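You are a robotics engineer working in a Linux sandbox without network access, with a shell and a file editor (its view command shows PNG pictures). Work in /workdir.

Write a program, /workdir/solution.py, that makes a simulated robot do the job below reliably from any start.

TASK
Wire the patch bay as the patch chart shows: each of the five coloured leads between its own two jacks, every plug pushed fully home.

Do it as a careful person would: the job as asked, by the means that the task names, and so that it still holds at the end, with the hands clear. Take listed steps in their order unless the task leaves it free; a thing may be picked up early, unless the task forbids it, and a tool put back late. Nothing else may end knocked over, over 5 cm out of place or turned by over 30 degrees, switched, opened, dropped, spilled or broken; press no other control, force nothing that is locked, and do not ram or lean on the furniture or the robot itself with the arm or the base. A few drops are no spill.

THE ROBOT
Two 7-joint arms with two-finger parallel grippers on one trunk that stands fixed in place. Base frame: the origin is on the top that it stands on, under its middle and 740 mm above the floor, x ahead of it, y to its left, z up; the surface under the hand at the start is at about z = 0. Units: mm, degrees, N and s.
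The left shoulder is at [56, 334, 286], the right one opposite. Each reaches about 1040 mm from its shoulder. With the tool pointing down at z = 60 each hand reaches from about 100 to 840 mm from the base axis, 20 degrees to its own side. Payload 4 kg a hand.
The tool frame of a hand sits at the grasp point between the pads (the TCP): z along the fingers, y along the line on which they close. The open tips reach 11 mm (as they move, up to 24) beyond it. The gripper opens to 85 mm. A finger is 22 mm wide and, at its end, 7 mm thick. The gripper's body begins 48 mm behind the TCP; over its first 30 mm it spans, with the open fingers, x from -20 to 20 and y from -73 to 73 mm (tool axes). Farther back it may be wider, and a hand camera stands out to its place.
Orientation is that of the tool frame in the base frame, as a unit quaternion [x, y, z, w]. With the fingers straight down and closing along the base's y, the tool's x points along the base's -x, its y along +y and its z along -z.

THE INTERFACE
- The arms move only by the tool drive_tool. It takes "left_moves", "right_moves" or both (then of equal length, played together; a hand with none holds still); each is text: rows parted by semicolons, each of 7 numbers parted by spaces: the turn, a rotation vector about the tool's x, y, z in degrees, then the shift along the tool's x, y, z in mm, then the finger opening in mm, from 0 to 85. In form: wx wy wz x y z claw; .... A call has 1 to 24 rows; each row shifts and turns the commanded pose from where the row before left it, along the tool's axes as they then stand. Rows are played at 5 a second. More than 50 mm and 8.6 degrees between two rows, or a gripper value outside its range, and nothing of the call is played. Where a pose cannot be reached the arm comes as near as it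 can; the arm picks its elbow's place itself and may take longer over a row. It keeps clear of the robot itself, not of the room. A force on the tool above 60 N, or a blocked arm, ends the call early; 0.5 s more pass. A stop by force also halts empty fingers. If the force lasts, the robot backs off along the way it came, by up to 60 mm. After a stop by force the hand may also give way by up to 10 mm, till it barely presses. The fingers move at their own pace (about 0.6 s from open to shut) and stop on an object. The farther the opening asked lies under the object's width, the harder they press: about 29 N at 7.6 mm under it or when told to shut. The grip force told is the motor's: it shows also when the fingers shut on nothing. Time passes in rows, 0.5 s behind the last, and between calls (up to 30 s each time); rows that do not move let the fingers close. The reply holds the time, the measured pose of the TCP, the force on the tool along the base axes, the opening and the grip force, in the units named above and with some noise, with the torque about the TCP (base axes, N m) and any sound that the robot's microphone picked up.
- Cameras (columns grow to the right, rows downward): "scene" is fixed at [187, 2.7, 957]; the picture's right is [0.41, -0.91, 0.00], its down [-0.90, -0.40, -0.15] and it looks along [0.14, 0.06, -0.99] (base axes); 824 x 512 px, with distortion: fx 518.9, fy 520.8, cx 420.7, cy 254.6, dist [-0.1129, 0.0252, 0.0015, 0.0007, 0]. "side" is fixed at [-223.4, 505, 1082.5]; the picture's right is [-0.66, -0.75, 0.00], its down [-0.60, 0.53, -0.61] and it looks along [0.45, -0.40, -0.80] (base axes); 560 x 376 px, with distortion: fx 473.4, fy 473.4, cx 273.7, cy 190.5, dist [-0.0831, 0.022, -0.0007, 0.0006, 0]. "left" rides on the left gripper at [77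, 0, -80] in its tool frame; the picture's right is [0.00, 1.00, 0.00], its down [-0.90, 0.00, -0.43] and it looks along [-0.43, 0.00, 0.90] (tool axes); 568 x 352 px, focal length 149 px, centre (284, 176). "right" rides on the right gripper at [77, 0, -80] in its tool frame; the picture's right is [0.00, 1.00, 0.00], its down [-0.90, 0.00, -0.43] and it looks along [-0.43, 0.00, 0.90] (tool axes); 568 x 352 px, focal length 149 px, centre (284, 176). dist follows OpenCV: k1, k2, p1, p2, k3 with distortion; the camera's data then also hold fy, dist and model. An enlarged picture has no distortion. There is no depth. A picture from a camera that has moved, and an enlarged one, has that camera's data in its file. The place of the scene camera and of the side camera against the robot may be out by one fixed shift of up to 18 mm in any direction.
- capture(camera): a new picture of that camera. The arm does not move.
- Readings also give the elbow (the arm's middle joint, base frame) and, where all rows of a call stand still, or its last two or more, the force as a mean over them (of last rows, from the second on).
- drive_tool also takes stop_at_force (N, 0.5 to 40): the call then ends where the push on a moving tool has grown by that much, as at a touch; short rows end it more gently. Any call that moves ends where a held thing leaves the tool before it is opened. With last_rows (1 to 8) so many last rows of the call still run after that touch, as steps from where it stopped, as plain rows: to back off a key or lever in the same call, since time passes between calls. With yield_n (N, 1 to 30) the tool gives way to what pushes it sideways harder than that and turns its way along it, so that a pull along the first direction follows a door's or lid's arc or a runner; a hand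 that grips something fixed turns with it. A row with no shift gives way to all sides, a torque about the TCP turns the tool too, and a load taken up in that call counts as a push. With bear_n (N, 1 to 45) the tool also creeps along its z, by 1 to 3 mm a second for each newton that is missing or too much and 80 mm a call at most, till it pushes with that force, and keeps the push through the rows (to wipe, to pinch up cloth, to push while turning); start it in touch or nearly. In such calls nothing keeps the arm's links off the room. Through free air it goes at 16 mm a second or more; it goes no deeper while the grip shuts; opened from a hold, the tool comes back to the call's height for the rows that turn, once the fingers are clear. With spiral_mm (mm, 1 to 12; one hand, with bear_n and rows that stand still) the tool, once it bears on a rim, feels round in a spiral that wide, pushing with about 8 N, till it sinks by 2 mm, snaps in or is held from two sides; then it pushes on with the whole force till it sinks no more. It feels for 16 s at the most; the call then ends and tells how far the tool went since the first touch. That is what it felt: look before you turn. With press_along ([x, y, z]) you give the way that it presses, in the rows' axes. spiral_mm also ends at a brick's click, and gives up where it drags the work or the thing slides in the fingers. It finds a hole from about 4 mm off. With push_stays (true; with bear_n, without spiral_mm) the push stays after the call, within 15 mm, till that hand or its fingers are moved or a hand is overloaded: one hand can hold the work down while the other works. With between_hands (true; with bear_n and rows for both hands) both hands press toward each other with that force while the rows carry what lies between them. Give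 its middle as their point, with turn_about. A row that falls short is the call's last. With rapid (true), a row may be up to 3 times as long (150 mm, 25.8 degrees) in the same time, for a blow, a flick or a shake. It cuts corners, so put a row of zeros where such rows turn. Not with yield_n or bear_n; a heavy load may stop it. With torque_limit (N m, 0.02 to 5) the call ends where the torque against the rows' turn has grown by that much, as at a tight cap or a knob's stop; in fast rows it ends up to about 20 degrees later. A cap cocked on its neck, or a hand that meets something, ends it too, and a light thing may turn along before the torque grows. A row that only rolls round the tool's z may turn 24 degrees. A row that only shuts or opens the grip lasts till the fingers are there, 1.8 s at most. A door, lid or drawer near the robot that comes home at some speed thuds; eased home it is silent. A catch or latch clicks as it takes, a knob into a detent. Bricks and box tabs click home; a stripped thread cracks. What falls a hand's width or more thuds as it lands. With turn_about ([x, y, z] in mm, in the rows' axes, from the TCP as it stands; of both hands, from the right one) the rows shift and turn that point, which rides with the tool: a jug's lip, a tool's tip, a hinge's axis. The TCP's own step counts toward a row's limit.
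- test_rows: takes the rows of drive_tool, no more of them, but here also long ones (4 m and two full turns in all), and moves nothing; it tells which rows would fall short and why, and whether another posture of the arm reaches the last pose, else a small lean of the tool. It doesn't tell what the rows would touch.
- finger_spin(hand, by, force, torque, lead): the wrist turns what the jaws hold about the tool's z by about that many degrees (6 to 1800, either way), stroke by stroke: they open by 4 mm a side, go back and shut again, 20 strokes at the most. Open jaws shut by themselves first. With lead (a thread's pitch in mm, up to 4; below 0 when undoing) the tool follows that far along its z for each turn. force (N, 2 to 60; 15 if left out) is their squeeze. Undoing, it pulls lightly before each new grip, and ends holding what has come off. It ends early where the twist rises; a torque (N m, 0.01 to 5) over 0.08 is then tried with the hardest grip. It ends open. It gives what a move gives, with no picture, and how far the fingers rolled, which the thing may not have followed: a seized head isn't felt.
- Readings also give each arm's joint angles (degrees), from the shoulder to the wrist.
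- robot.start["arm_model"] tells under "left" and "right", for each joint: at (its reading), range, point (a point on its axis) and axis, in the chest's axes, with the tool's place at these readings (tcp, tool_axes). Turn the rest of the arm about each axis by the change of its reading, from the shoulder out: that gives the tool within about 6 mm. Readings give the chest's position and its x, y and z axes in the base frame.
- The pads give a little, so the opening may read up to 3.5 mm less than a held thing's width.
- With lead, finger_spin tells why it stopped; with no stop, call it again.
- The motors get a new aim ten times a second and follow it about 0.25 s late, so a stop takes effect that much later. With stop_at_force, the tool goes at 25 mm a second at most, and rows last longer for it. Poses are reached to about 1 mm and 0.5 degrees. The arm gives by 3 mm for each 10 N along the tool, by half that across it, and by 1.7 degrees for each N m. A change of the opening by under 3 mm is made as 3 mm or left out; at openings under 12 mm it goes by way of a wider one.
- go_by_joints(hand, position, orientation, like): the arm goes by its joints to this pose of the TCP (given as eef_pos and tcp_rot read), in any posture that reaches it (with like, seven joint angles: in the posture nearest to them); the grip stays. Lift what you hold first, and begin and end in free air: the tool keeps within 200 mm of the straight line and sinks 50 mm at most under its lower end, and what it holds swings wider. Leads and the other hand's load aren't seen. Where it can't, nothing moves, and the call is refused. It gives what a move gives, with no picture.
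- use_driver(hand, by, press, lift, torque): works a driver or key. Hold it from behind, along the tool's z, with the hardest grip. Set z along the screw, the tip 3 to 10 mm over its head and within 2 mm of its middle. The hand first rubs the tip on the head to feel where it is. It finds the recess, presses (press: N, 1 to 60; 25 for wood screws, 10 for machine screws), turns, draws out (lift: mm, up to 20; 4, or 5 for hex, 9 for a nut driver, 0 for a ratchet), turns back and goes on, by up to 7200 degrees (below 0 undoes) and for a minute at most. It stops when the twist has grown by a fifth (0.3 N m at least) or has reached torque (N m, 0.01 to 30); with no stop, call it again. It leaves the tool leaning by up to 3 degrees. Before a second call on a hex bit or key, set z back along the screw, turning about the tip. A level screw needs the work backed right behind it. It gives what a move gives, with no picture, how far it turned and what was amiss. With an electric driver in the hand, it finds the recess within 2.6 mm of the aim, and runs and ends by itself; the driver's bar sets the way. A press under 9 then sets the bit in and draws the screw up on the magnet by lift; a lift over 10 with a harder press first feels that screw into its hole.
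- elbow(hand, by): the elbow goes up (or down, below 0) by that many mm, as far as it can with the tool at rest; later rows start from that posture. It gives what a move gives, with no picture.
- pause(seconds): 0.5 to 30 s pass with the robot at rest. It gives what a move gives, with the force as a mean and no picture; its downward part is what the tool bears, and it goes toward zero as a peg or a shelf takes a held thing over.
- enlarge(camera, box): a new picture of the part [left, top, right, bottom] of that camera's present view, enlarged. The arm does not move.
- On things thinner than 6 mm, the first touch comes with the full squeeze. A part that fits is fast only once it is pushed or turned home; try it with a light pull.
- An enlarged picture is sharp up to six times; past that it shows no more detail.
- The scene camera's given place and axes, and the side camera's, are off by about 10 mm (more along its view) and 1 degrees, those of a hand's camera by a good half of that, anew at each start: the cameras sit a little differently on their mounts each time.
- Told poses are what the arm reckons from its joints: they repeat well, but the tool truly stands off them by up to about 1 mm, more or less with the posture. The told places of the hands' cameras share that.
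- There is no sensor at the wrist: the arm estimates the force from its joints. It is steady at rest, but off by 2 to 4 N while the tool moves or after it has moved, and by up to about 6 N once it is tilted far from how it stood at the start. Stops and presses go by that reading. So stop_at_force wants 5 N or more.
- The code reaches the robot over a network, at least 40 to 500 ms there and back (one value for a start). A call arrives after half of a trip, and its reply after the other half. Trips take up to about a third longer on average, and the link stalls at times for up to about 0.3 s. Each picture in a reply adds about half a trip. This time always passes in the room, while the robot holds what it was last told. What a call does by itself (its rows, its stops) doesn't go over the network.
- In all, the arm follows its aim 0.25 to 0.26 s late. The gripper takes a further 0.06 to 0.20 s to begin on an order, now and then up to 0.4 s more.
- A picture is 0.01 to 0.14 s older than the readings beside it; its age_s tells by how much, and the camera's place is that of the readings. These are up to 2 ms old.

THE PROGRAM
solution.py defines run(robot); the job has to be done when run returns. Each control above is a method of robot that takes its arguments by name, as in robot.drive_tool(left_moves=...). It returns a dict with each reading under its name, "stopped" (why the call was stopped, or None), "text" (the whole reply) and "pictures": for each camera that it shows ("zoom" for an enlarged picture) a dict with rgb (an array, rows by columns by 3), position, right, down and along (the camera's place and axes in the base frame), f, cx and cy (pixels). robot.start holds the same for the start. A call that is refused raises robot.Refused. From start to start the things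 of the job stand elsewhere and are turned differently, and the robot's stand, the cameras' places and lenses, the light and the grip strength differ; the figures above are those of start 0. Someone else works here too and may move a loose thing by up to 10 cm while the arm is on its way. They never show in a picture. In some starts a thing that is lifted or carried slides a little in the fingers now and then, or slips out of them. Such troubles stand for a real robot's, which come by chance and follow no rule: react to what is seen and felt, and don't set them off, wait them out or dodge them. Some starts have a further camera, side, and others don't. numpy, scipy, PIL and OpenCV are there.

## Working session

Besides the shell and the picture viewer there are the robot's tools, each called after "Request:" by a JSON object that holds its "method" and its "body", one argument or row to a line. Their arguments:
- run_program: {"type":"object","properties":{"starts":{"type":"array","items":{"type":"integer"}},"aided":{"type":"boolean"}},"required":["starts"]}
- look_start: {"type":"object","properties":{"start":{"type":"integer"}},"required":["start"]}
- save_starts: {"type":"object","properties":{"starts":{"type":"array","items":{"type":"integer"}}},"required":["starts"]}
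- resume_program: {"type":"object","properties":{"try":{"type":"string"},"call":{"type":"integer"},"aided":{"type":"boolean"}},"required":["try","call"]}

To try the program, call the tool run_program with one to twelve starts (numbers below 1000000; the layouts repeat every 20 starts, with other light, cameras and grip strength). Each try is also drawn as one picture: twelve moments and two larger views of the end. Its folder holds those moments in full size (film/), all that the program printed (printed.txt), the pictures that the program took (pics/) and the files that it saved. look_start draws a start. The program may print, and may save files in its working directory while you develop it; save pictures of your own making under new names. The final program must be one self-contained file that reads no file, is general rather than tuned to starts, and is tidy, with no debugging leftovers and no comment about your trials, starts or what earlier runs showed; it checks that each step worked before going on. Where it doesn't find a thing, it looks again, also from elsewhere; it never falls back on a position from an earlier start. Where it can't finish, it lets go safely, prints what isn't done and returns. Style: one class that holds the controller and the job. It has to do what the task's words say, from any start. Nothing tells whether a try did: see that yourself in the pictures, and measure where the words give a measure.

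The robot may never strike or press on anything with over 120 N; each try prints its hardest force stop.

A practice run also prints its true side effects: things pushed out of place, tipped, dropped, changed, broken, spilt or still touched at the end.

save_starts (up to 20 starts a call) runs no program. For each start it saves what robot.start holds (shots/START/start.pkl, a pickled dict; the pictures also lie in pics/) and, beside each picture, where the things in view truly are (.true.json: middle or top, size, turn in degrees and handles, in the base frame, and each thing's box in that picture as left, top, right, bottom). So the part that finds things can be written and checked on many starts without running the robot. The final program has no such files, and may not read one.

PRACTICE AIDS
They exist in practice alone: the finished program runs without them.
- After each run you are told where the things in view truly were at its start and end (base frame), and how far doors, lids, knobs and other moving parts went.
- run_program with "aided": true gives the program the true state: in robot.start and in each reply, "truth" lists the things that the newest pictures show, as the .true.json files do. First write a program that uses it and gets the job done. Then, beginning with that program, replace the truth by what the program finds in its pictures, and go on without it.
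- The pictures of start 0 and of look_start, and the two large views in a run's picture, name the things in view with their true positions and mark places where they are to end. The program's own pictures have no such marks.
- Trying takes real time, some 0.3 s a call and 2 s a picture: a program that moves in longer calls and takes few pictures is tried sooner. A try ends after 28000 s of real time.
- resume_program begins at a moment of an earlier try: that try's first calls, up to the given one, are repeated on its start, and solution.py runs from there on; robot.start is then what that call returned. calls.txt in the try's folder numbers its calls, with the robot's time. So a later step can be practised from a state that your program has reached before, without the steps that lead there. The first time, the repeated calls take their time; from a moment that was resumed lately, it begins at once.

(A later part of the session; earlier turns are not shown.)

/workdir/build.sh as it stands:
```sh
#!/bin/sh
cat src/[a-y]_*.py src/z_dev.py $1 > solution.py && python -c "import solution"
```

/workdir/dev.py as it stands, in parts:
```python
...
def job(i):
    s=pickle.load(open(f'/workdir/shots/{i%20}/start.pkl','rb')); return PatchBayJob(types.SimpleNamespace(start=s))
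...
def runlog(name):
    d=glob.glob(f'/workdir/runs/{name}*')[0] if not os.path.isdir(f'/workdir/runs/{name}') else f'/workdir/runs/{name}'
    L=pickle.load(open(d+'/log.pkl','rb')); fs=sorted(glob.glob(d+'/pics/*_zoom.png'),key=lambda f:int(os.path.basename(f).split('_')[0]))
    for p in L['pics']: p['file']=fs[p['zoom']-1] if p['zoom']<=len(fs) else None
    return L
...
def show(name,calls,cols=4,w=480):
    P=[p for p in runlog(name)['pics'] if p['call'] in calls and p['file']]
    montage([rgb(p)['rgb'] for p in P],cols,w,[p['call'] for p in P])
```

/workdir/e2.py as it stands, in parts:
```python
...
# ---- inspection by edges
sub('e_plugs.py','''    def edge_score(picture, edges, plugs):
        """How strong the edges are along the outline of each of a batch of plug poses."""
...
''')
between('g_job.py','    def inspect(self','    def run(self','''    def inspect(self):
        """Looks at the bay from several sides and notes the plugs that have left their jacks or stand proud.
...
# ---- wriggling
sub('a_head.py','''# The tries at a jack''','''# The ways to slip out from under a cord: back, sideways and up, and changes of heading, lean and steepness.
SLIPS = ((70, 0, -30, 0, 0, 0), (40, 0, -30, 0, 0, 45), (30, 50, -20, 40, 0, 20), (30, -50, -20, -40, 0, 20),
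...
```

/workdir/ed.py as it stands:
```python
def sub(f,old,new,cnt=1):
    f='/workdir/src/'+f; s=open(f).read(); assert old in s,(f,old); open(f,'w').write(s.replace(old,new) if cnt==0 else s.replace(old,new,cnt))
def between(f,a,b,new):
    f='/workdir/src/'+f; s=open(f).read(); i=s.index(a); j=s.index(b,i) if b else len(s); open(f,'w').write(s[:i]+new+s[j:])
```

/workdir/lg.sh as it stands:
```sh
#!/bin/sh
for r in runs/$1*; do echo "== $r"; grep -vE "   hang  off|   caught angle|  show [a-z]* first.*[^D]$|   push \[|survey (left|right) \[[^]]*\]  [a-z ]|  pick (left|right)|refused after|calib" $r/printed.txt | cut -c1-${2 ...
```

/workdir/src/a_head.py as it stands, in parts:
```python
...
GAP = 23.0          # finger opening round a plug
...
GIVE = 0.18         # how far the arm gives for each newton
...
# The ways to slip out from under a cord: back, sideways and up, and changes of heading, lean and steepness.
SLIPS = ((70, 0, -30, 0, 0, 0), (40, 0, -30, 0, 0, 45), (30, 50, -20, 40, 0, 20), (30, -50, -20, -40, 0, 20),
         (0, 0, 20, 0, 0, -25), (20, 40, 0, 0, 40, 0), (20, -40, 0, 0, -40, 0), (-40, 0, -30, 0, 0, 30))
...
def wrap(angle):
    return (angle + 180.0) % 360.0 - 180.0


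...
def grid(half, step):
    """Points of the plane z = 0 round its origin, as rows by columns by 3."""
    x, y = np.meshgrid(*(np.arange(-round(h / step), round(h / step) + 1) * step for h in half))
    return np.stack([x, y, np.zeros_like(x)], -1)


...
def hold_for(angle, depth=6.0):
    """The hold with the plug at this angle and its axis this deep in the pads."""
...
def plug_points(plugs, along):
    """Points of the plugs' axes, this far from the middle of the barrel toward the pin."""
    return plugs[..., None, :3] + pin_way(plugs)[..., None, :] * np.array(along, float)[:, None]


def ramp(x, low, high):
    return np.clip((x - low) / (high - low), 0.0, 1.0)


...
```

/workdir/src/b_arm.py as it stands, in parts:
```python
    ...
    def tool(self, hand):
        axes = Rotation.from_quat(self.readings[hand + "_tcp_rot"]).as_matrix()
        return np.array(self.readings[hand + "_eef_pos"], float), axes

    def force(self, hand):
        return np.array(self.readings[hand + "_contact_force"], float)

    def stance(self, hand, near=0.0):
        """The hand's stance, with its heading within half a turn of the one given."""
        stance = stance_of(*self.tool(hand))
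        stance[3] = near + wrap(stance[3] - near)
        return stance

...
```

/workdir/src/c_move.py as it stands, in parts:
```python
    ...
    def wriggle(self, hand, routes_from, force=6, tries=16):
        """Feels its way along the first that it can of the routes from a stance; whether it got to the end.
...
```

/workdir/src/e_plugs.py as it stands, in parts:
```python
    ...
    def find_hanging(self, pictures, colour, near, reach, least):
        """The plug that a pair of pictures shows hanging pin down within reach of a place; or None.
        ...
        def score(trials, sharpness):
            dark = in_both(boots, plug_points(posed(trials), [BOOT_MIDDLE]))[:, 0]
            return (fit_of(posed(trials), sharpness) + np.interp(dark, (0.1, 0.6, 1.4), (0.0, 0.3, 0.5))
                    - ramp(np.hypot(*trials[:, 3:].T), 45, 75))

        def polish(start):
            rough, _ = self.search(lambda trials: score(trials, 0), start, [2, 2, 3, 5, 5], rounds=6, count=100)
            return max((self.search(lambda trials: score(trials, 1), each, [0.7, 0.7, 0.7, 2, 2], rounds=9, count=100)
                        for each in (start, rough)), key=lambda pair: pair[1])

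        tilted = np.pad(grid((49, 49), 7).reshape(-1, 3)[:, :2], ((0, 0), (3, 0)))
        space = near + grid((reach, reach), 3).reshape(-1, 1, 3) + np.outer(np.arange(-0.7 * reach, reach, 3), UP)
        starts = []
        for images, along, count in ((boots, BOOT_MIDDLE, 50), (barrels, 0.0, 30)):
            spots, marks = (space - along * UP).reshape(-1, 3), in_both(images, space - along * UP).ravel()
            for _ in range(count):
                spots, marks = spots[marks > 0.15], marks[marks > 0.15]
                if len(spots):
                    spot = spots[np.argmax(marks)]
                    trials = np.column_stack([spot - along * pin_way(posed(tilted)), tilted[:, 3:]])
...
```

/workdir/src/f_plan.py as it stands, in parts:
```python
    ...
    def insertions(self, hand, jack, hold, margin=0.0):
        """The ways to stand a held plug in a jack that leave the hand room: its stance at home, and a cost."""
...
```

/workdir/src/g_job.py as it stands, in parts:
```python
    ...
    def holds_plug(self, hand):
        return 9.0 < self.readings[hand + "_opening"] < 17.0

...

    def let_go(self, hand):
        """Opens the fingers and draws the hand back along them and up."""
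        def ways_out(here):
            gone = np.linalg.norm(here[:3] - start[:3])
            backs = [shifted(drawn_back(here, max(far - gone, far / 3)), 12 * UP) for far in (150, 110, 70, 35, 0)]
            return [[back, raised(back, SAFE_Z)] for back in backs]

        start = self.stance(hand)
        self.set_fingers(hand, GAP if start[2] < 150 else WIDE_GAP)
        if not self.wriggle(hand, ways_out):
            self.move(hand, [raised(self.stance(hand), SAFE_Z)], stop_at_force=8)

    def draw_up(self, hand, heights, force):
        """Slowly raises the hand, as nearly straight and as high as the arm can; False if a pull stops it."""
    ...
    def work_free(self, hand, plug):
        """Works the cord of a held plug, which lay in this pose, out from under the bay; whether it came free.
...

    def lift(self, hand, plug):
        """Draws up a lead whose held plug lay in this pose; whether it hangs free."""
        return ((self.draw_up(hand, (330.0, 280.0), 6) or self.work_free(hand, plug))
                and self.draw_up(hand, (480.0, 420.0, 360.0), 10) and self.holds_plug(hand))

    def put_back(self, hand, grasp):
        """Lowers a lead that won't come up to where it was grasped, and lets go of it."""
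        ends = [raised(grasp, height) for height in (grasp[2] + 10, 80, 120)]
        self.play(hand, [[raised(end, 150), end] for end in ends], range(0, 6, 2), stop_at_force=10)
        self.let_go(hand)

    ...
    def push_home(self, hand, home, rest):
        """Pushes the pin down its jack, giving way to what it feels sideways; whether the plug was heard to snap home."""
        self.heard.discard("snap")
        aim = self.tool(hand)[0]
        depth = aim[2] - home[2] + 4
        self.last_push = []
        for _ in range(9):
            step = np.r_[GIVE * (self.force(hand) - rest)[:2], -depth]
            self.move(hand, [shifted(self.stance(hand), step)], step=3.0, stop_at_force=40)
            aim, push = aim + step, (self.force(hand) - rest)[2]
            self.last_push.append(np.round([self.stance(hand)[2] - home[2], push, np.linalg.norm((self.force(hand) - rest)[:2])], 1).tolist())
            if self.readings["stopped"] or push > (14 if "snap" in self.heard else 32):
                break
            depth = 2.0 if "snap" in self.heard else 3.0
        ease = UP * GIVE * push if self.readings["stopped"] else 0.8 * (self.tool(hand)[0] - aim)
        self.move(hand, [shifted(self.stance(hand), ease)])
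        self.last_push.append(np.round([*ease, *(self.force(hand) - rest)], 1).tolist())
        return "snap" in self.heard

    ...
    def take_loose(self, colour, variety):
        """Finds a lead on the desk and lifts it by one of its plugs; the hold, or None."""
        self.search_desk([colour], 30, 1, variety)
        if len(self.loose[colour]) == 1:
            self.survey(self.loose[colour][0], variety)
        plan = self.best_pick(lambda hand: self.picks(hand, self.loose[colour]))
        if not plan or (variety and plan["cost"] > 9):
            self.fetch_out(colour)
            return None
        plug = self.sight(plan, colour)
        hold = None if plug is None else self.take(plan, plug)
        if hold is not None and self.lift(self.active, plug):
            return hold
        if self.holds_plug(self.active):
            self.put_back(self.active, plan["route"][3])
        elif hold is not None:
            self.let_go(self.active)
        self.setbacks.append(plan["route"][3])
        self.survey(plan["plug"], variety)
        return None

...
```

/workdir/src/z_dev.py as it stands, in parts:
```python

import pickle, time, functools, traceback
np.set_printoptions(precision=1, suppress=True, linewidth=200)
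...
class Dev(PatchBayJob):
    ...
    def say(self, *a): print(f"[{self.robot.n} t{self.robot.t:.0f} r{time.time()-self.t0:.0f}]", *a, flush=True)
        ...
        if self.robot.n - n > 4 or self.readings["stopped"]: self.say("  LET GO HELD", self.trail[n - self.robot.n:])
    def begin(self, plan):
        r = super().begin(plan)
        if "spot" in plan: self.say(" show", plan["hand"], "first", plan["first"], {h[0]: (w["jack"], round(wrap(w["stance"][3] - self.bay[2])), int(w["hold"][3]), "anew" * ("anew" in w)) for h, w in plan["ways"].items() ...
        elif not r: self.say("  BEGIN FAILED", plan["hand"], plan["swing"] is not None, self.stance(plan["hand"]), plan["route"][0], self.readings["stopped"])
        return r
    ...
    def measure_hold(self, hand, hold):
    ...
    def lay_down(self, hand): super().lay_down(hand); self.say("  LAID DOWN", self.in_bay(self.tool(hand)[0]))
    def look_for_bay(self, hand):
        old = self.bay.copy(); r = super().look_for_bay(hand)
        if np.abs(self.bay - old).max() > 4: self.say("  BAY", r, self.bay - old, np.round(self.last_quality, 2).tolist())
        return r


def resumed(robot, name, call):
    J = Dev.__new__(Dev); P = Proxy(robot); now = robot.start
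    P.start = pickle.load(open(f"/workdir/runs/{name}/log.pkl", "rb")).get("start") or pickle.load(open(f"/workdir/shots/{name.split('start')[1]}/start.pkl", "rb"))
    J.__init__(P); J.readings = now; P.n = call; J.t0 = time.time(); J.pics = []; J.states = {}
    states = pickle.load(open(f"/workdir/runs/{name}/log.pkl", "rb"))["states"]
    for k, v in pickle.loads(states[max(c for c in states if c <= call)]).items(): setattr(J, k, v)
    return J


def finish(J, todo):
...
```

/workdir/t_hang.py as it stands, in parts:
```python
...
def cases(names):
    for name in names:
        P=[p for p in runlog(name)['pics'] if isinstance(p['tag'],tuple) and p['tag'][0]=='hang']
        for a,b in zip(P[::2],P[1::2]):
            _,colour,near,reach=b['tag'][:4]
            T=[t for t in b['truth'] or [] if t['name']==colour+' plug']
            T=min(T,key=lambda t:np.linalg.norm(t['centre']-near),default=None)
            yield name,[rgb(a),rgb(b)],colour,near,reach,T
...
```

```bash
cd /workdir && cat > e3.py <<'EOF'
from ed import *
between('g_job.py','    def lift(self','    def put_back(self','''    def lift(self, hand, plug, hold):
        """Draws up a lead whose held plug lay in this pose; the hold once it hangs free, or None.

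        Tugs may shift the bay, and turn the plug in the fingers until its pin points up.
        """
        freely = self.draw_up(hand, (330.0, 280.0), 6)
        if not ((freely or self.work_free(hand, plug)) and self.draw_up(hand, (480.0, 420.0, 360.0), 10) and self.holds_plug(hand)):
            return None
        if freely:
            return hold
        self.look_for_bay(hand)
        hold = self.measure_hold(hand, hold)
        return hold_for(110.0) if hold is None else hold

''')
sub('g_job.py','''        if hold is not None and self.lift(self.active, plug):
            return hold
''','''        lifted = None if hold is None else self.lift(self.active, plug, hold)
        if lifted is not None:
            return lifted
''')
sub('g_job.py','''            step = np.r_[GIVE * (self.force(hand) - rest)[:2], -depth]
''','''            snapped, step = "snap" in self.heard, np.r_[GIVE * (self.force(hand) - rest)[:2], -depth]
''')
sub('g_job.py','''if self.readings["stopped"] or push > (14 if''','''if snapped or self.readings["stopped"] or push > (14 if''')
sub('z_dev.py','''    def lift(self, hand, plug):
        r = super().lift(hand, plug)
        if not r or self.tool(hand)[0][2] < 400:''','''    def wriggle(self, hand, *a):
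        n = self.robot.n; r = super().wriggle(hand, *a)
        if self.robot.n - n > 1 or not r: self.say("  WRIGGLE", r, sys._getframe(1).f_code.co_name, self.trail[n - self.robot.n:] if self.robot.n > n else "")
        return r
    def stand_over(self, hand, jack, hold):
        r = super().stand_over(hand, jack, hold)
        if not r: self.say("  NO STAND OVER", hand, jack, hold, self.stance(hand), [(round(wrap(w["stance"][3] - self.bay[2])), round(w["cost"], 1)) for w in self.insertions(hand, jack, hold)], self.readings[hand + "_joint angles"], self.anchor)
        return r
    def track_bay(self, picture, *a, **k):
        old = self.bay.copy(); r = super().track_bay(picture, *a, **k)
        if np.abs(self.bay - old).max() > 6: self.say("  BAY", self.bay - old, np.round(self.last_quality, 2).tolist(), "true", [(t["centre"], t["yaw"]) for t in self.robot.truth or [] if t["name"] == "patch bay"], self.bay)
        return r
    def lift(self, hand, plug, hold):
        r = super().lift(hand, plug, hold)
        if r is not hold or self.tool(hand)[0][2] < 400:''')
between('z_dev.py','    def look_for_bay(self','def resumed','\n\n')
between('z_dev.py','    def let_go(self','    def begin(self','')
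sub('z_dev.py','import pickle, time','import sys, pickle, time')
EOF
PYTHONPATH=. python e3.py && cat > x9.py <<'EOF'


def run(robot):
    J = resumed(robot, "041_start77", 98)
    J.openings = {"left": GAP, "right": GAP}; J.parked = {"right"}; J.active = "left"; J.colour = "green"; J.seated = {3: "green", 8: "green"}
    old = J.drive
    def drive(hand, rows, **g):
        r = old(hand, rows, **g)
        print(J.robot.n, J.stance(hand), J.force(hand), bool(J.readings["stopped"])); return r
    J.drive = drive
    def todo():
        J.let_go("left")
    finish(J, todo)
EOF
./build.sh x9.py; ./lg.sh 041_start66 230 | head -40;  ./lg.sh 041_start59 230 | head -50
```

```text
== runs/041_start66
[46 t142 r734] order g0.1 b2.0 r0.1 w2.1 y0.8
[46 t142 r734] WIRE green
[99 t314 r1021] WIRE blue
[116 t369 r1105]   BEGIN FAILED right False [ 447.8 -123.1  280.9  -82.4   -0.5  -44.8] [ 451.  -124.4  284.9  -82.5    0.   -45. ] None
[116 t369 r1105]   CATCH FAILED [(111, 14, 420, ''), (111, 14, 420, ''), (114, 14, 464, ''), (115, 40, 400, ''), (116, 40, 281, '')]
[157 t470 r1297] WIRE red
[208 t632 r1585] WIRE white
[219 t663 r1631]   WORK FREE True (array([-137.,  -67.]), np.False_) calls 1 [-123.9 -158.3  172. ]
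[242 t740 r1797]   HOLD NONE [  2.6   1.8   9.1 -29.2  -4. ] 0.74 tilt 29.3 true 115 dcentre [-4.3  1.6 17.1]
[244 t742 r1802]   HOLD NONE [ 3.8  1.5  3.7 -4.3 -5.5] 0.74 tilt 7.1 true 115 dcentre [0.2 0.7 9.6]
[244 t742 r1802]   LINE UP FAILED 11 [308.5  35.8 -88.9] [59.0, -0.86, 0.09] [ 3.8  1.5  3.7 -4.3 -5.5] 0.74 tilt 7.1 true 115 dcentre [0.2 0.7 9.6] 14.1
[244 t742 r1802]   HAND OVER
    !! call 245 stopped in row 11 (left hand): the arm was blocked; the commanded pose is now the measured one
[249 t761 r1866]  show left first left {'l': (1, 105, 45, ''), 'r': (11, 15, 45, '')} cost 4.0 heads 145/-9 z 245 slant -45  FAILED
[250 t764 r1877]  show left first right {'r': (11, 30, 45, ''), 'l': (1, 105, 45, '')} cost 4.1 heads 131/30 z 183 slant -45  FAILED
[251 t769 r1895]  show left first left {'l': (11, 105, 45, ''), 'r': (1, 75, 45, '')} cost 5.7 heads 145/-9 z 245 slant -45  FAILED
[252 t773 r1909]  show left first right {'r': (1, 75, 45, ''), 'l': (11, 90, 45, '')} cost 5.9 heads -174/75 z 251 slant -45  FAILED
[253 t777 r1926]  show left first right {'r': (11, 30, 45, ''), 'l': (1, 105, 45, '')} cost 6.4 heads 159/30 z 251 slant -45  FAILED
[254 t780 r1938]  show left first left {'l': (11, 90, 45, ''), 'r': (1, 75, 45, '')} cost 6.8 heads 130/-9 z 165 slant -45  FAILED
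    !! call 255 stopped (left hand): the held thing left the tool; the commanded pose is now the measured one
    !! call 255 heard: thud, thud, thud
stops so far: 1
stopped (left hand):
[255 t786 r1961]  show left first left {'l': (11, -90, 45, ''), 'r': (1, 75, 45, '')} cost 7.0 heads -130/19 z 245 slant -45 swing FAILED
[257 t791 r1966] WIRE white
[331 t965 r2220]   TAKE FAILED [(325, 23, 134, ''), (328, 24, 113, ''), (329, 24, 113, ''), (330, 23, 248, ''), (331, 23, 260, '')] [ 264.3 -129.8   63.7  344.5    0.7]
[337 t971 r2237] WIRE white
[351 t1011 r2295]   NOT SIGHTED [] None
[357 t1025 r2339] WIRE yellow
[368 t1064 r2410]   TAKE FAILED [(364, 23, 49, ''), (365, 22, 49, ''), (366, 23, 55, 'stop'), (367, 23, 55, 'stop'), (368, 23, 260, '')] [130.9 -58.6   7.1 199.4  -0.4]
[374 t1069 r2424] WIRE yellow
[384 t1099 r2457]   TAKE FAILED [(378, 23, 106, ''), (381, 23, 45, ''), (382, 23, 34, 'stop'), (383, 23, 34, ''), (384, 23, 261, '')] [118.4 -21.4   7.2 197.3  -0.5]
[390 t1104 r2480] WIRE yellow
[399 t1138 r2523]   TAKE FAILED [(394, 23, 109, ''), (396, 23, 50, ''), (397, 23, 49, 'stop'), (398, 23, 50, ''), (399, 23, 259, '')] [130.7 -58.6   7.1 199.4   0.4]
[429 t1207 r2631] inspect    
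[429 t1207 r2631] WIRE white
[440 t1234 r2665]   NOT SIGHTED [] None
DEV CAP
[446 t1241 r2686] END seated 6 places 11
== runs/041_start59
[50 t147 r864] order g0.1 r0.2 w1.7 b4.4 y2.5
[50 t147 r864] WIRE green
[108 t322 r1096] WIRE red
[162 t469 r1330] WIRE white
[213 t604 r1601]   ENTER  [-0.3 -0.1 -9.3] 1 [273.2  40.6 -90. ] [58.0, -1.47, 0.08] [ 1.9  0.5 -1.9  3.1  0.3] 1.20 tilt 3.5 true 1 dcentre [ 1.6  0.8 -0.8]
[217 t617 r1613] WIRE blue
[262 t746 r1829]   LINE UP FAILED 7 [272.6  40.8 -90. ] [44.0, -1.41, 0.07] [ 0.9  1.6  1.1  2.5 -1.1] 1.32 tilt 2.6 true 2 dcentre [0.7 2.3 0.5] 14.1
[265 t759 r1843] WIRE blue
[265 t759 r1843]   PULL 2
    !! call 271 heard: pop
[315 t884 r2058] WIRE yellow
[353 t974 r2191]   LINE UP FAILED 6 [270.1  41.6 -90.6] 0.15 [0.5 0.9 1.6 0.7 0. ] 1.40 tilt 0.6 true 1 dcentre [-0.1  1.7  2.1] 14.1
[353 t974 r2191]   HAND OVER
[389 t1070 r2403]   LINE UP FAILED 6 [270.5  36.8 -90.5] 0.2 [-1.   0.7  1.6 -1.5  0.3] 1.36 tilt 1.7 true 3 dcentre [0.2 1.9 1.3] 14.1
[392 t1086 r2434] WIRE yellow
[392 t1086 r2434]   PULL 5
    !! call 398 heard: pop
[431 t1197 r2656]   LINE UP FAILED 6 [271.4  39.  -89.8] [22.0, -1.28, 0.07] [-1.4  0.5  3.4  1.7  0.1] 1.43 tilt 1.4 true 1 dcentre [0.2 1.5 0.6] 13.7
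[434 t1210 r2672] WIRE yellow
[434 t1210 r2672]   PULL 5
    !! call 439 heard: pop
[470 t1290 r2833]   ENTER MISSED [-0.7 -1.1 -1.2] 5 [270.4  36.2 -90.3] [32.0, -2.44, 0.1] [2.9 0.4 2.6 3.7 1.1] 1.31 tilt 3.8 true 1 dcentre [ 3.9  0.6 -0.8]
[490 t1330 r2923]   LINE UP FAILED 6 [270.2  36.3 -90.5] 0.18 [-0.2  1.2 -1.5 -0.  -0.3] 1.56 tilt 0.3 true 1 dcentre [0.  2.  1.6] 13.7
[505 t1374 r2972] inspect 8:0/0.73 3:0/0.66 0:0/0.94 10:0/0.76 11:-2/0.56 1:-1/0.69 7:0/0.86 2:0/0.73 5:0/0.77   
[505 t1374 r2972] WIRE yellow
[505 t1374 r2972]   PULL 5
    !! call 510 heard: pop
[524 t1443 r3118]   hang NONE off [-1.5  1.5 -1.2] tilt 65 fit 1.05 edges 1.27 [0.92, 0.92, 0.92, 0.97, 1.27, 1.27, 1.27, 1.27] true tilt 65 err [-2.1  0.7 -3.2]
[525 t1452 r3125]   CATCH FAILED [(517, 40, 366, ''), (519, 40, 365, ''), (521, 40, 356, ''), (523, 40, 299, ''), (525, 40, 365, '')]
[538 t1484 r3181]   hang NONE off [ 0.1  4.3 -2. ] tilt 60 fit 1.12 edges 1.08 [0.9, 0.93, 0.95, 0.96, 0.96, 0.99, 1.0, 1.08] true tilt 65 err [-2.1  0.  -3.2]
[539 t1493 r3187]   CATCH FAILED [(531, 40, 365, ''), (533, 40, 366, ''), (535, 40, 362, ''), (537, 40, 306, ''), (539, 40, 365, '')]
[552 t1523 r3240]   hang NONE off [-0.1  1.4 -0.8] tilt 65 fit 1.11 edges 1.30 [1.01, 1.01, 1.02, 1.07, 1.09, 1.09, 1.12, 1.3] true tilt 65 err [-1.2  0.7 -2.3]
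[553 t1532 r3248]   CATCH FAILED [(545, 40, 286, ''), (547, 40, 285, ''), (549, 40, 280, ''), (551, 40, 225, ''), (553, 40, 286, '')]
[566 t1564 r3304]   hang NONE off [-10.9   3.9 -11.3] tilt 45 fit 0.49 edges 1.15 [1.04, 1.06, 1.06, 1.06, 1.11, 1.15, 1.15, 1.15] true tilt 65 err [-15.1   3.5 -16.3]
[567 t1573 r3311]   CATCH FAILED [(559, 40, 371, ''), (561, 40, 371, ''), (563, 40, 368, ''), (565, 40, 312, ''), (567, 40, 372, '')]
[571 t1595 r3340]   LAID DOWN [ -4.7 136.6 206.9]
[571 t1595 r3340] WIRE yellow
[576 t1601 r3348] survey left [223. -38.]  
[582 t1611 r3362] survey left [-227.  -39.]  
[612 t1692 r3487]   hang NONE off [ -2.9  -3.4 -16.2] tilt 37 fit 0.18 edges 1.21 [1.04, 1.1, 1.12, 1.16, 1.17, 1.19, 1.19, 1.21] true tilt 66 err [ 15.6  -1.5 -89.3]
[613 t1698 r3491]   CATCH FAILED [(605, 40, 285, ''), (607, 40, 284, ''), (609, 40, 167, ''), (611, 40, 169, ''), (613, 40, 285, '')]
[652 t1781 r3661]   PUSH FAILED [[2.6, 26.4, 1.5, -0.1, 0.8], [1.0, 32.6, 3.7, 0.2, -0.1]] 6 head 165 [ 0.5  0.6  0.3  1.2 -0.2] 1.40 tilt 1.3 true 0 dcentre [-0.2  1.3  1.6]
[665 t1802 r3732]   PUSH FAILED [[2.8, 28.6, 5.4, 0.3, -0.8], [1.4, 33.9, 4.7, 0.7, -0.6]] 6 head 165 [-1.5  0.7 -2.4  1.2 -0.4] 1.45 tilt 1.0 true 1 dcentre [0.2 1.2 0.7]
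[668 t1805 r3744]   LINE UP FAILED 6 [272.7  42.4 -90.2] [18.0, -1.77, 0.07] [-1.7  1.  -3.3  1.9 -0.6] 1.38 tilt 1.8 true 2 dcentre [0.1 1.9 0.8] 13.7
DEV CAP
[671 t1818 r3769] END seated 9 places 11
```

Request:
{"method": "resume_program", "body": {
  "try": "041_start77",
  "call": 98,
  "aided": true
}}

```text
start 77: the program ran to its end; ended at 317 s after 8 calls; force stops 0; side effects: none; picture: runs/043_start77/film.png
truly, at the start (base frame, mm): red patch lead middle [386.0, 382.0, 3.0]; red plug middle [264.0, 387.0, 7.0], turned -83.0 degrees; red plug middle [269.0, 347.0, 7.0], turned -83.0 degrees; yellow patch lead middle [212.0, 72.0, 3.0]; yellow plug middle [100.0, 22.0, 7.0], turned -59.0 degrees; yellow plug middle [124.0, -11.0, 7.0], turned -56.0 degrees; blue patch lead middle [274.0, -134.0, 3.0]; blue plug middle [154.0, -155.0, 7.0], turned -71.0 degrees; blue plug middle [168.0, -192.0, 7.0], turned -71.0 degrees; green patch lead middle [359.0, 103.0, 3.0]; green plug middle [370.0, -18.0, 7.0], turned 15.0 degrees; green plug middle [409.0, -8.0, 7.0], turned 15.0 degrees; white patch lead middle [202.0, 137.0, 4.0]; white plug middle [87.0, 179.0, 7.0], turned -101.0 degrees; white plug middle [79.0, 139.0, 7.0], turned -100.0 degrees; patch chart middle [543.0, 148.0, 133.0], turned -89.0 degrees
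truly, at the end (base frame, mm): red patch lead middle [386.0, 382.0, 3.0]; red plug middle [264.0, 387.0, 7.0], turned -83.0 degrees; red plug middle [269.0, 347.0, 7.0], turned -83.0 degrees; yellow patch lead middle [212.0, 72.0, 4.0]; yellow plug middle [100.0, 22.0, 7.0], turned -58.0 degrees; yellow plug middle [123.0, -11.0, 7.0], turned -57.0 degrees; blue patch lead middle [274.0, -134.0, 3.0]; blue plug middle [154.0, -155.0, 7.0], turned -71.0 degrees; blue plug middle [168.0, -192.0, 7.0], turned -71.0 degrees; green patch lead middle [293.0, 123.0, 166.0]; green plug middle [239.0, 110.0, 64.0], turned -142.0 degrees; green plug middle [288.0, 73.0, 63.0], turned 22.0 degrees; white patch lead middle [202.0, 137.0, 4.0]; white plug middle [88.0, 179.0, 7.0], turned -100.0 degrees; white plug middle [79.0, 139.0, 7.0], turned -100.0 degrees; patch bay middle [264.0, 92.0, 30.0], turned -88.0 degrees
99 [313.9 136.5 149.7  47.   -0.8 -43.5] [-4.6 -0.6 -4.2] False
100 [313.6 137.7 151.1  46.6  -0.5 -43.4] [-4.8 -1.3 -4.9] True
101 [314.6 136.5 149.7  47.2  -1.  -43.6] [-4.2  0.  -3.4] False
102 [321.4 145.9 140.2  46.6  -0.7 -43.2] [-4.9 -1.7 -3.7] True
103 [321.  145.7 141.9  46.5  -0.6 -43.2] [-4.5 -2.2 -4.4] True
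104 [316.1 137.8 148.9  46.6  -0.7 -43.2] [-4.2 -0.9 -3.2] False
105 [341.8 165.6 120.9  46.6  -0.8   1.3] [-1.6  0.5 -0.5] False
106 [339.4 164.2 259.9  46.6  -0.6   1.5] [-1.7  1.2 -1.9] False
[106 t316 r32]   WRIGGLE True let_go [(100, 24, 151, 'stop'), (101, 24, 150, ''), (102, 24, 140, 'stop'), (103, 24, 142, 'stop'), (104, 24, 149, ''), (105, 24, 121, ''), (106, 24, 260, '')]
[106 t316 r32] END seated 2 places 0
```

```bash
cd /workdir && export OMP_NUM_THREADS=1 OPENBLAS_NUM_THREADS=1; python - <<'EOF'
from dev import *
L=runlog('041_start59'); print([(p['call'],p['tag'] if not isinstance(p['tag'],tuple) else p['tag'][0]) for p in L['pics'] if p['call']>640 or 255<p['call']<265 or 425<p['call']<432])
show('041_start59',[646,652,656,665,261,262],3,568)
EOF
grep -n "show\|caught\|push" runs/041_start59/printed.txt | sed -n 13,40p | cut -c1-220
```

```text
[(645, 'hold'), (646, None), (652, 'stuck'), (655, 'hold'), (656, None), (665, 'stuck'), (668, 'hold')]
33:[231 t683 r1745]  show left first left {'l': (2, 120, 55, ''), 'r': (7, -90, 45, '')} cost 10.6 heads 160/20 z 165 slant -45 swing 
36:[245 t715 r1786]   caught angle 45.0 head 20 [  1.7 -46.9]
37:[255 t728 r1811]   push [[-0.7, 15.4, 1.1, -0.0, -0.3]] 2 head 120 [ 0.9  1.6  1.1  2.5 -1.1] 1.32 tilt 2.6 true 2 dcentre [0.7 2.3 0.5]
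43:[275 t792 r1900]  show right first right {'r': (7, -75, 35, ''), 'l': (2, 90, 45, '')} cost 6.2 heads -75/133 z 245 slant -45 swing 
46:[289 t828 r1964]   caught angle 45.0 head 153 [ -1.  -48.4]
47:[299 t842 r1997]   push [[0.3, 12.1, 1.8, -0.2, -0.2]] 7 head -90 [-2.2 -0.5  4.3  1.2  0.7] 1.30 tilt 1.6 true 1 dcentre [ 1.1 -0.6  0.9]
48:[313 t874 r2050]   push [[-0.4, 11.9, 0.6, 0.3, -0.3]] 2 head 90 [-0.3  0.3 -1.  -1.1 -0.3] 1.38 tilt 1.0 true 1 dcentre [ 0.6  0.8 -0.7]
51:[333 t939 r2137]  show left first left {'l': (6, 165, 55, ''), 'r': (5, 45, 45, '')} cost 3.3 heads 165/48 z 245 slant -45 swing 
54:[346 t968 r2173]   caught angle 45.0 head 29 [  2.9 -45.2]
57:[358 t995 r2222]  show right first right {'r': (5, 30, 45, ''), 'l': (6, 165, 45, '')} cost 2.7 heads 30/161 z 165 slant -45  
60:[372 t1039 r2332]   caught angle 45.0 head 141 [-19.8 -18.6]
61:[382 t1054 r2369]   push [[-0.2, 15.0, 3.6, 0.0, -0.3]] 5 head 30 [ 0.5  0.6 -0.9  0.4  0.8] 1.38 tilt 1.1 true 1 dcentre [0.4 0.6 1.3]
67:[401 t1124 r2525]  show left first left {'l': (5, 120, 35, ''), 'r': (6, -90, 45, '')} cost 5.5 heads 160/20 z 165 slant -45 swing 
71:[418 t1167 r2609]   caught angle 45.0 head 20 [ 19.8 -48. ]
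72:[428 t1182 r2641]   push [[-0.4, 12.5, 2.3, -0.1, -0.2]] 5 head 120 [-1.4  0.5  3.4  1.7  0.1] 1.43 tilt 1.4 true 1 dcentre [0.2 1.5 0.6]
78:[441 t1238 r2725]  show right first right {'r': (5, 15, 45, ''), 'l': (6, 165, 45, '')} cost 2.8 heads 15/160 z 245 slant -45  
81:[454 t1271 r2780]   caught angle 45.0 head 160 [-20. -28.]
83:[481 t1311 r2886]   push [[-0.4, 17.9, 1.4, -0.4, 0.4]] 5 head 15 [ 0.8  0.4  4.4 -0.6  0.7] 1.30 tilt 0.9 true 1 dcentre [1.4 0.4 0.7]
90:[513 t1418 r3071]  show left first left {'l': (6, 165, 35, ''), 'r': (5, 45, 45, '')} cost 7.5 heads 165/48 z 245 slant -45 swing 
94:[527 t1460 r3135]  show left first left {'l': (6, 165, 35, ''), 'r': (5, 30, 45, '')} cost 7.0 heads 165/20 z 245 slant -45  
98:[541 t1501 r3198]  show left first left {'l': (6, 165, 35, ''), 'r': (5, 45, 45, '')} cost 7.2 heads 165/48 z 165 slant -45  
102:[555 t1540 r3261]  show left first right {'r': (5, 30, 45, ''), 'l': (6, 165, 35, '')} cost 7.8 heads 160/30 z 251 slant -45  
112:[601 t1670 r3437]  show left first left {'l': (6, 165, 45, ''), 'r': (5, 30, 45, '')} cost 5.2 heads 165/21 z 165 slant -45  
116:[615 t1704 r3500]  show left first right {'r': (5, 30, 45, ''), 'l': (6, 165, 45, '')} cost 5.2 heads 161/30 z 183 slant -45  
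119:[628 t1737 r3554]   caught angle 45.0 head 30 [ 45.1 -61.5]
120:[638 t1752 r3588]   push [[-0.4, 17.3, 0.7, -0.2, -0.2]] 5 head 30 [ 0.3  0.7  2.5 -3.2 -0.1] 1.29 tilt 3.1 true 3 dcentre [1.1 0.8 0.7]
```

View /workdir/v/a.png

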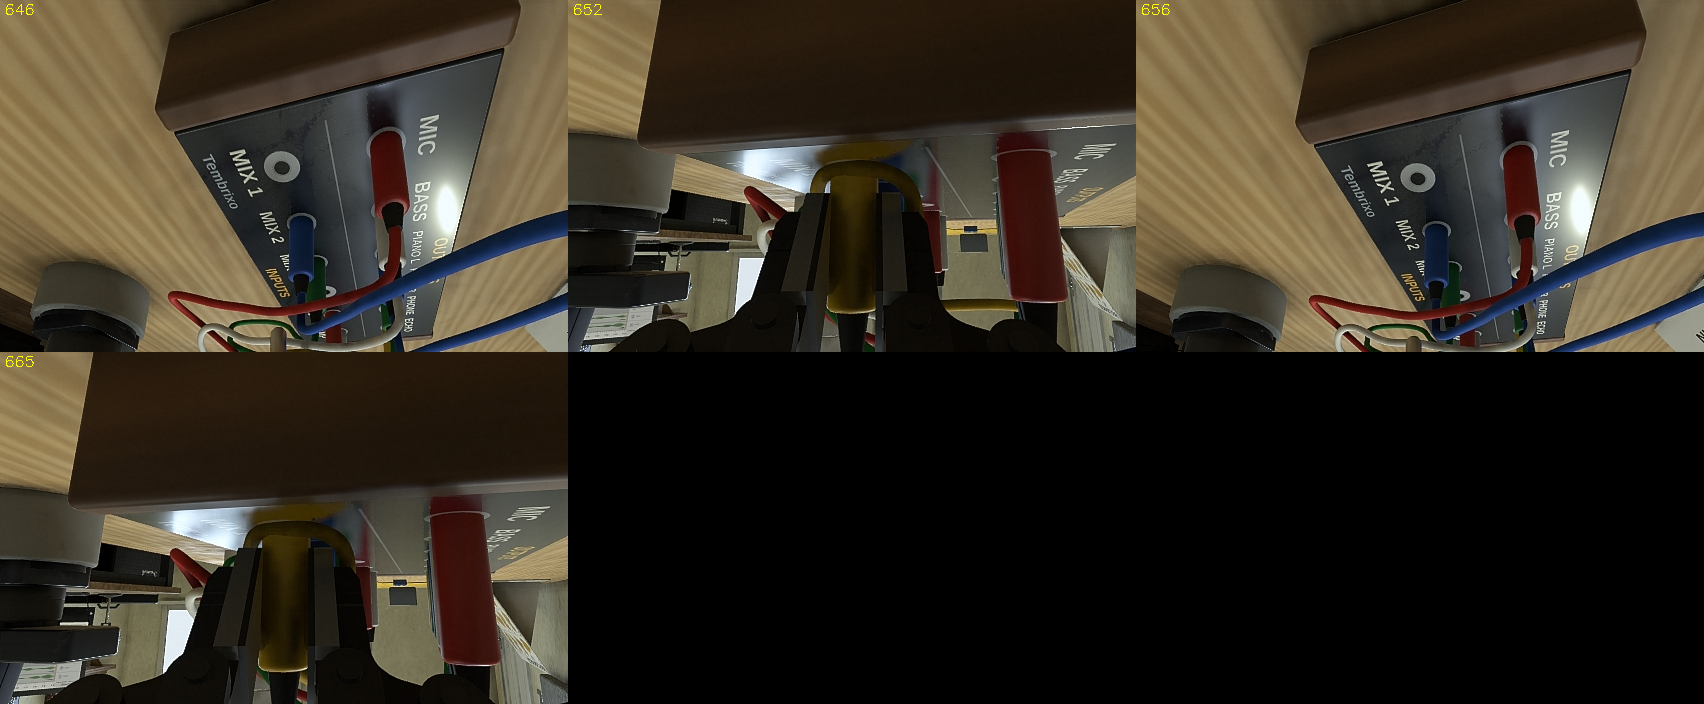

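```bash
cd /workdir && export OMP_NUM_THREADS=1 OPENBLAS_NUM_THREADS=1; cat t_hang.py; python - <<'EOF'
from dev import *
for d in sorted(glob.glob('runs/041*')+glob.glob('runs/03[5-6]*')):
    L=runlog(os.path.basename(d)); c=np.array([t['centre'] for p in L['pics'] for t in p['truth'] or [] if t['name']=='patch chart'])
    first={}; jumps=[]
    if len(c) and np.ptp(c,axis=0).max()>2: print(d,'chart',np.ptp(c,axis=0))
EOF
grep -l "NOT SIGHTED" runs/0[34]*/printed.txt
```

```text
from dev import *
def cases(names):
    for name in names:
        P=[p for p in runlog(name)['pics'] if isinstance(p['tag'],tuple) and p['tag'][0]=='hang']
        for a,b in zip(P[::2],P[1::2]):
            _,colour,near,reach=b['tag'][:4]
            T=[t for t in b['truth'] or [] if t['name']==colour+' plug']
            T=min(T,key=lambda t:np.linalg.norm(t['centre']-near),default=None)
            yield name,[rgb(a),rgb(b)],colour,near,reach,T
if __name__=='__main__':
    J=job(1)
    for name,pics,colour,near,reach,T in cases(sys.argv[1:]):
        t0=time.time(); r=J.find_hanging(pics,colour,near,reach,1.3); p,fit,edges,every=J.last_hang
        print(name[-7:],pics[1]['call'],colour,reach,'NONE'*(r is None),'tilt %.0f/%s fit %.2f edges %.2f'%(p[4]+90,T and T['tilt'],fit,edges),np.round(every,2).tolist(),'err',T and plug_points(p,(10,))[0]-T['centre'],'%.1fs'%(time.time()-t0))
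runs/041_start66 chart [10.  0.  0.]
runs/035_start45/printed.txt
runs/036_start55/printed.txt
runs/036_start57/printed.txt
runs/041_start66/printed.txt
runs/041_start77/printed.txt
```

```bash
cd /workdir && export OMP_NUM_THREADS=1 OPENBLAS_NUM_THREADS=1; cat > e4.py <<'EOF'
from ed import *
sub('e_plugs.py','- ramp(np.hypot(*trials[:, 3:].T), 45, 75))','- 0.6 * ramp(np.hypot(*trials[:, 3:].T), 45, 90))')
sub('e_plugs.py','''        tilted = np.pad(grid((49, 49), 7).reshape(-1, 3)[:, :2], ((0, 0), (3, 0)))
''','''        tilts = grid((64, 64), 8).reshape(-1, 3)[:, :2]
        tilted = np.pad(tilts[np.hypot(*tilts.T) < 70], ((0, 0), (3, 0)))
''')
sub('a_head.py','SLIPS = ((70, 0, -30, 0, 0, 0), (40, 0, -30, 0, 0, 45),','SLIPS = ((40, 0, -30, 0, 0, 45), (70, 0, -30, 0, 0, 0),')
EOF
PYTHONPATH=. python e4.py; cat > t_hang2.py <<'EOF'
from t_hang import *
from multiprocessing import Pool
cv2.setNumThreads(1)
def work(c):
    name,pics,colour,near,reach,T=c; J=job(1); r=J.find_hanging(pics,colour,near,reach,1.3); p,fit,edges,every=J.last_hang
    err=np.linalg.norm(plug_points(p,(10,))[0]-T['centre']) if T else -1
    return name[-7:],pics[1]['call'],colour,reach,r is None,round(p[4]+90),T and T['tilt'],round(edges,2),round(err,1)
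if __name__=='__main__':
    C=[c for c in cases(sys.argv[1:]) if c[4]>50 or (c[5] and c[5]['tilt']>40)]
    with Pool(2) as P: R=P.map(work,C)
    print(len(R),'edges',np.percentile([r[7] for r in R],[5,25,50]),'err',np.percentile([r[8] for r in R],[50,75,90]))
    for r in R:
        if r[4] or r[8]>8 or r[7]<1.7: print(*r)
EOF
time python t_hang2.py 041_start59 041_start70 041_start66 041_start68 041_start73 041_start60 036_start43
```

```text
70 edges [1.56 1.92 2.12] err [2.05 3.12 8.54]
start59 408 yellow 90.0 False 38 38 2.24 8.3
start59 524 yellow 30.0 False 65 65 1.68 3.9
start59 538 yellow 30.0 False 65 65 1.69 2.4
start59 608 yellow 90.0 False 66 66 1.54 2.9
start59 612 yellow 30.0 True 28 66 1.2 95.6
start70 349 yellow 90.0 False 40 7 1.46 70.7
start70 363 yellow 90.0 False 23 6 1.58 17.8
start66 125 blue 90.0 False 4 4 1.74 17.2
start68 259 blue 90.0 False 40 35 1.46 104.2
start68 364 yellow 90.0 False 23 26 1.63 26.1
start60 352 white 90.0 False 45 46 1.7 10.7
real	4m18.254s
user	8m21.669s
sys	0m1.485s
```

```bash
cd /workdir && ./build.sh
```

```text
(no output)
```

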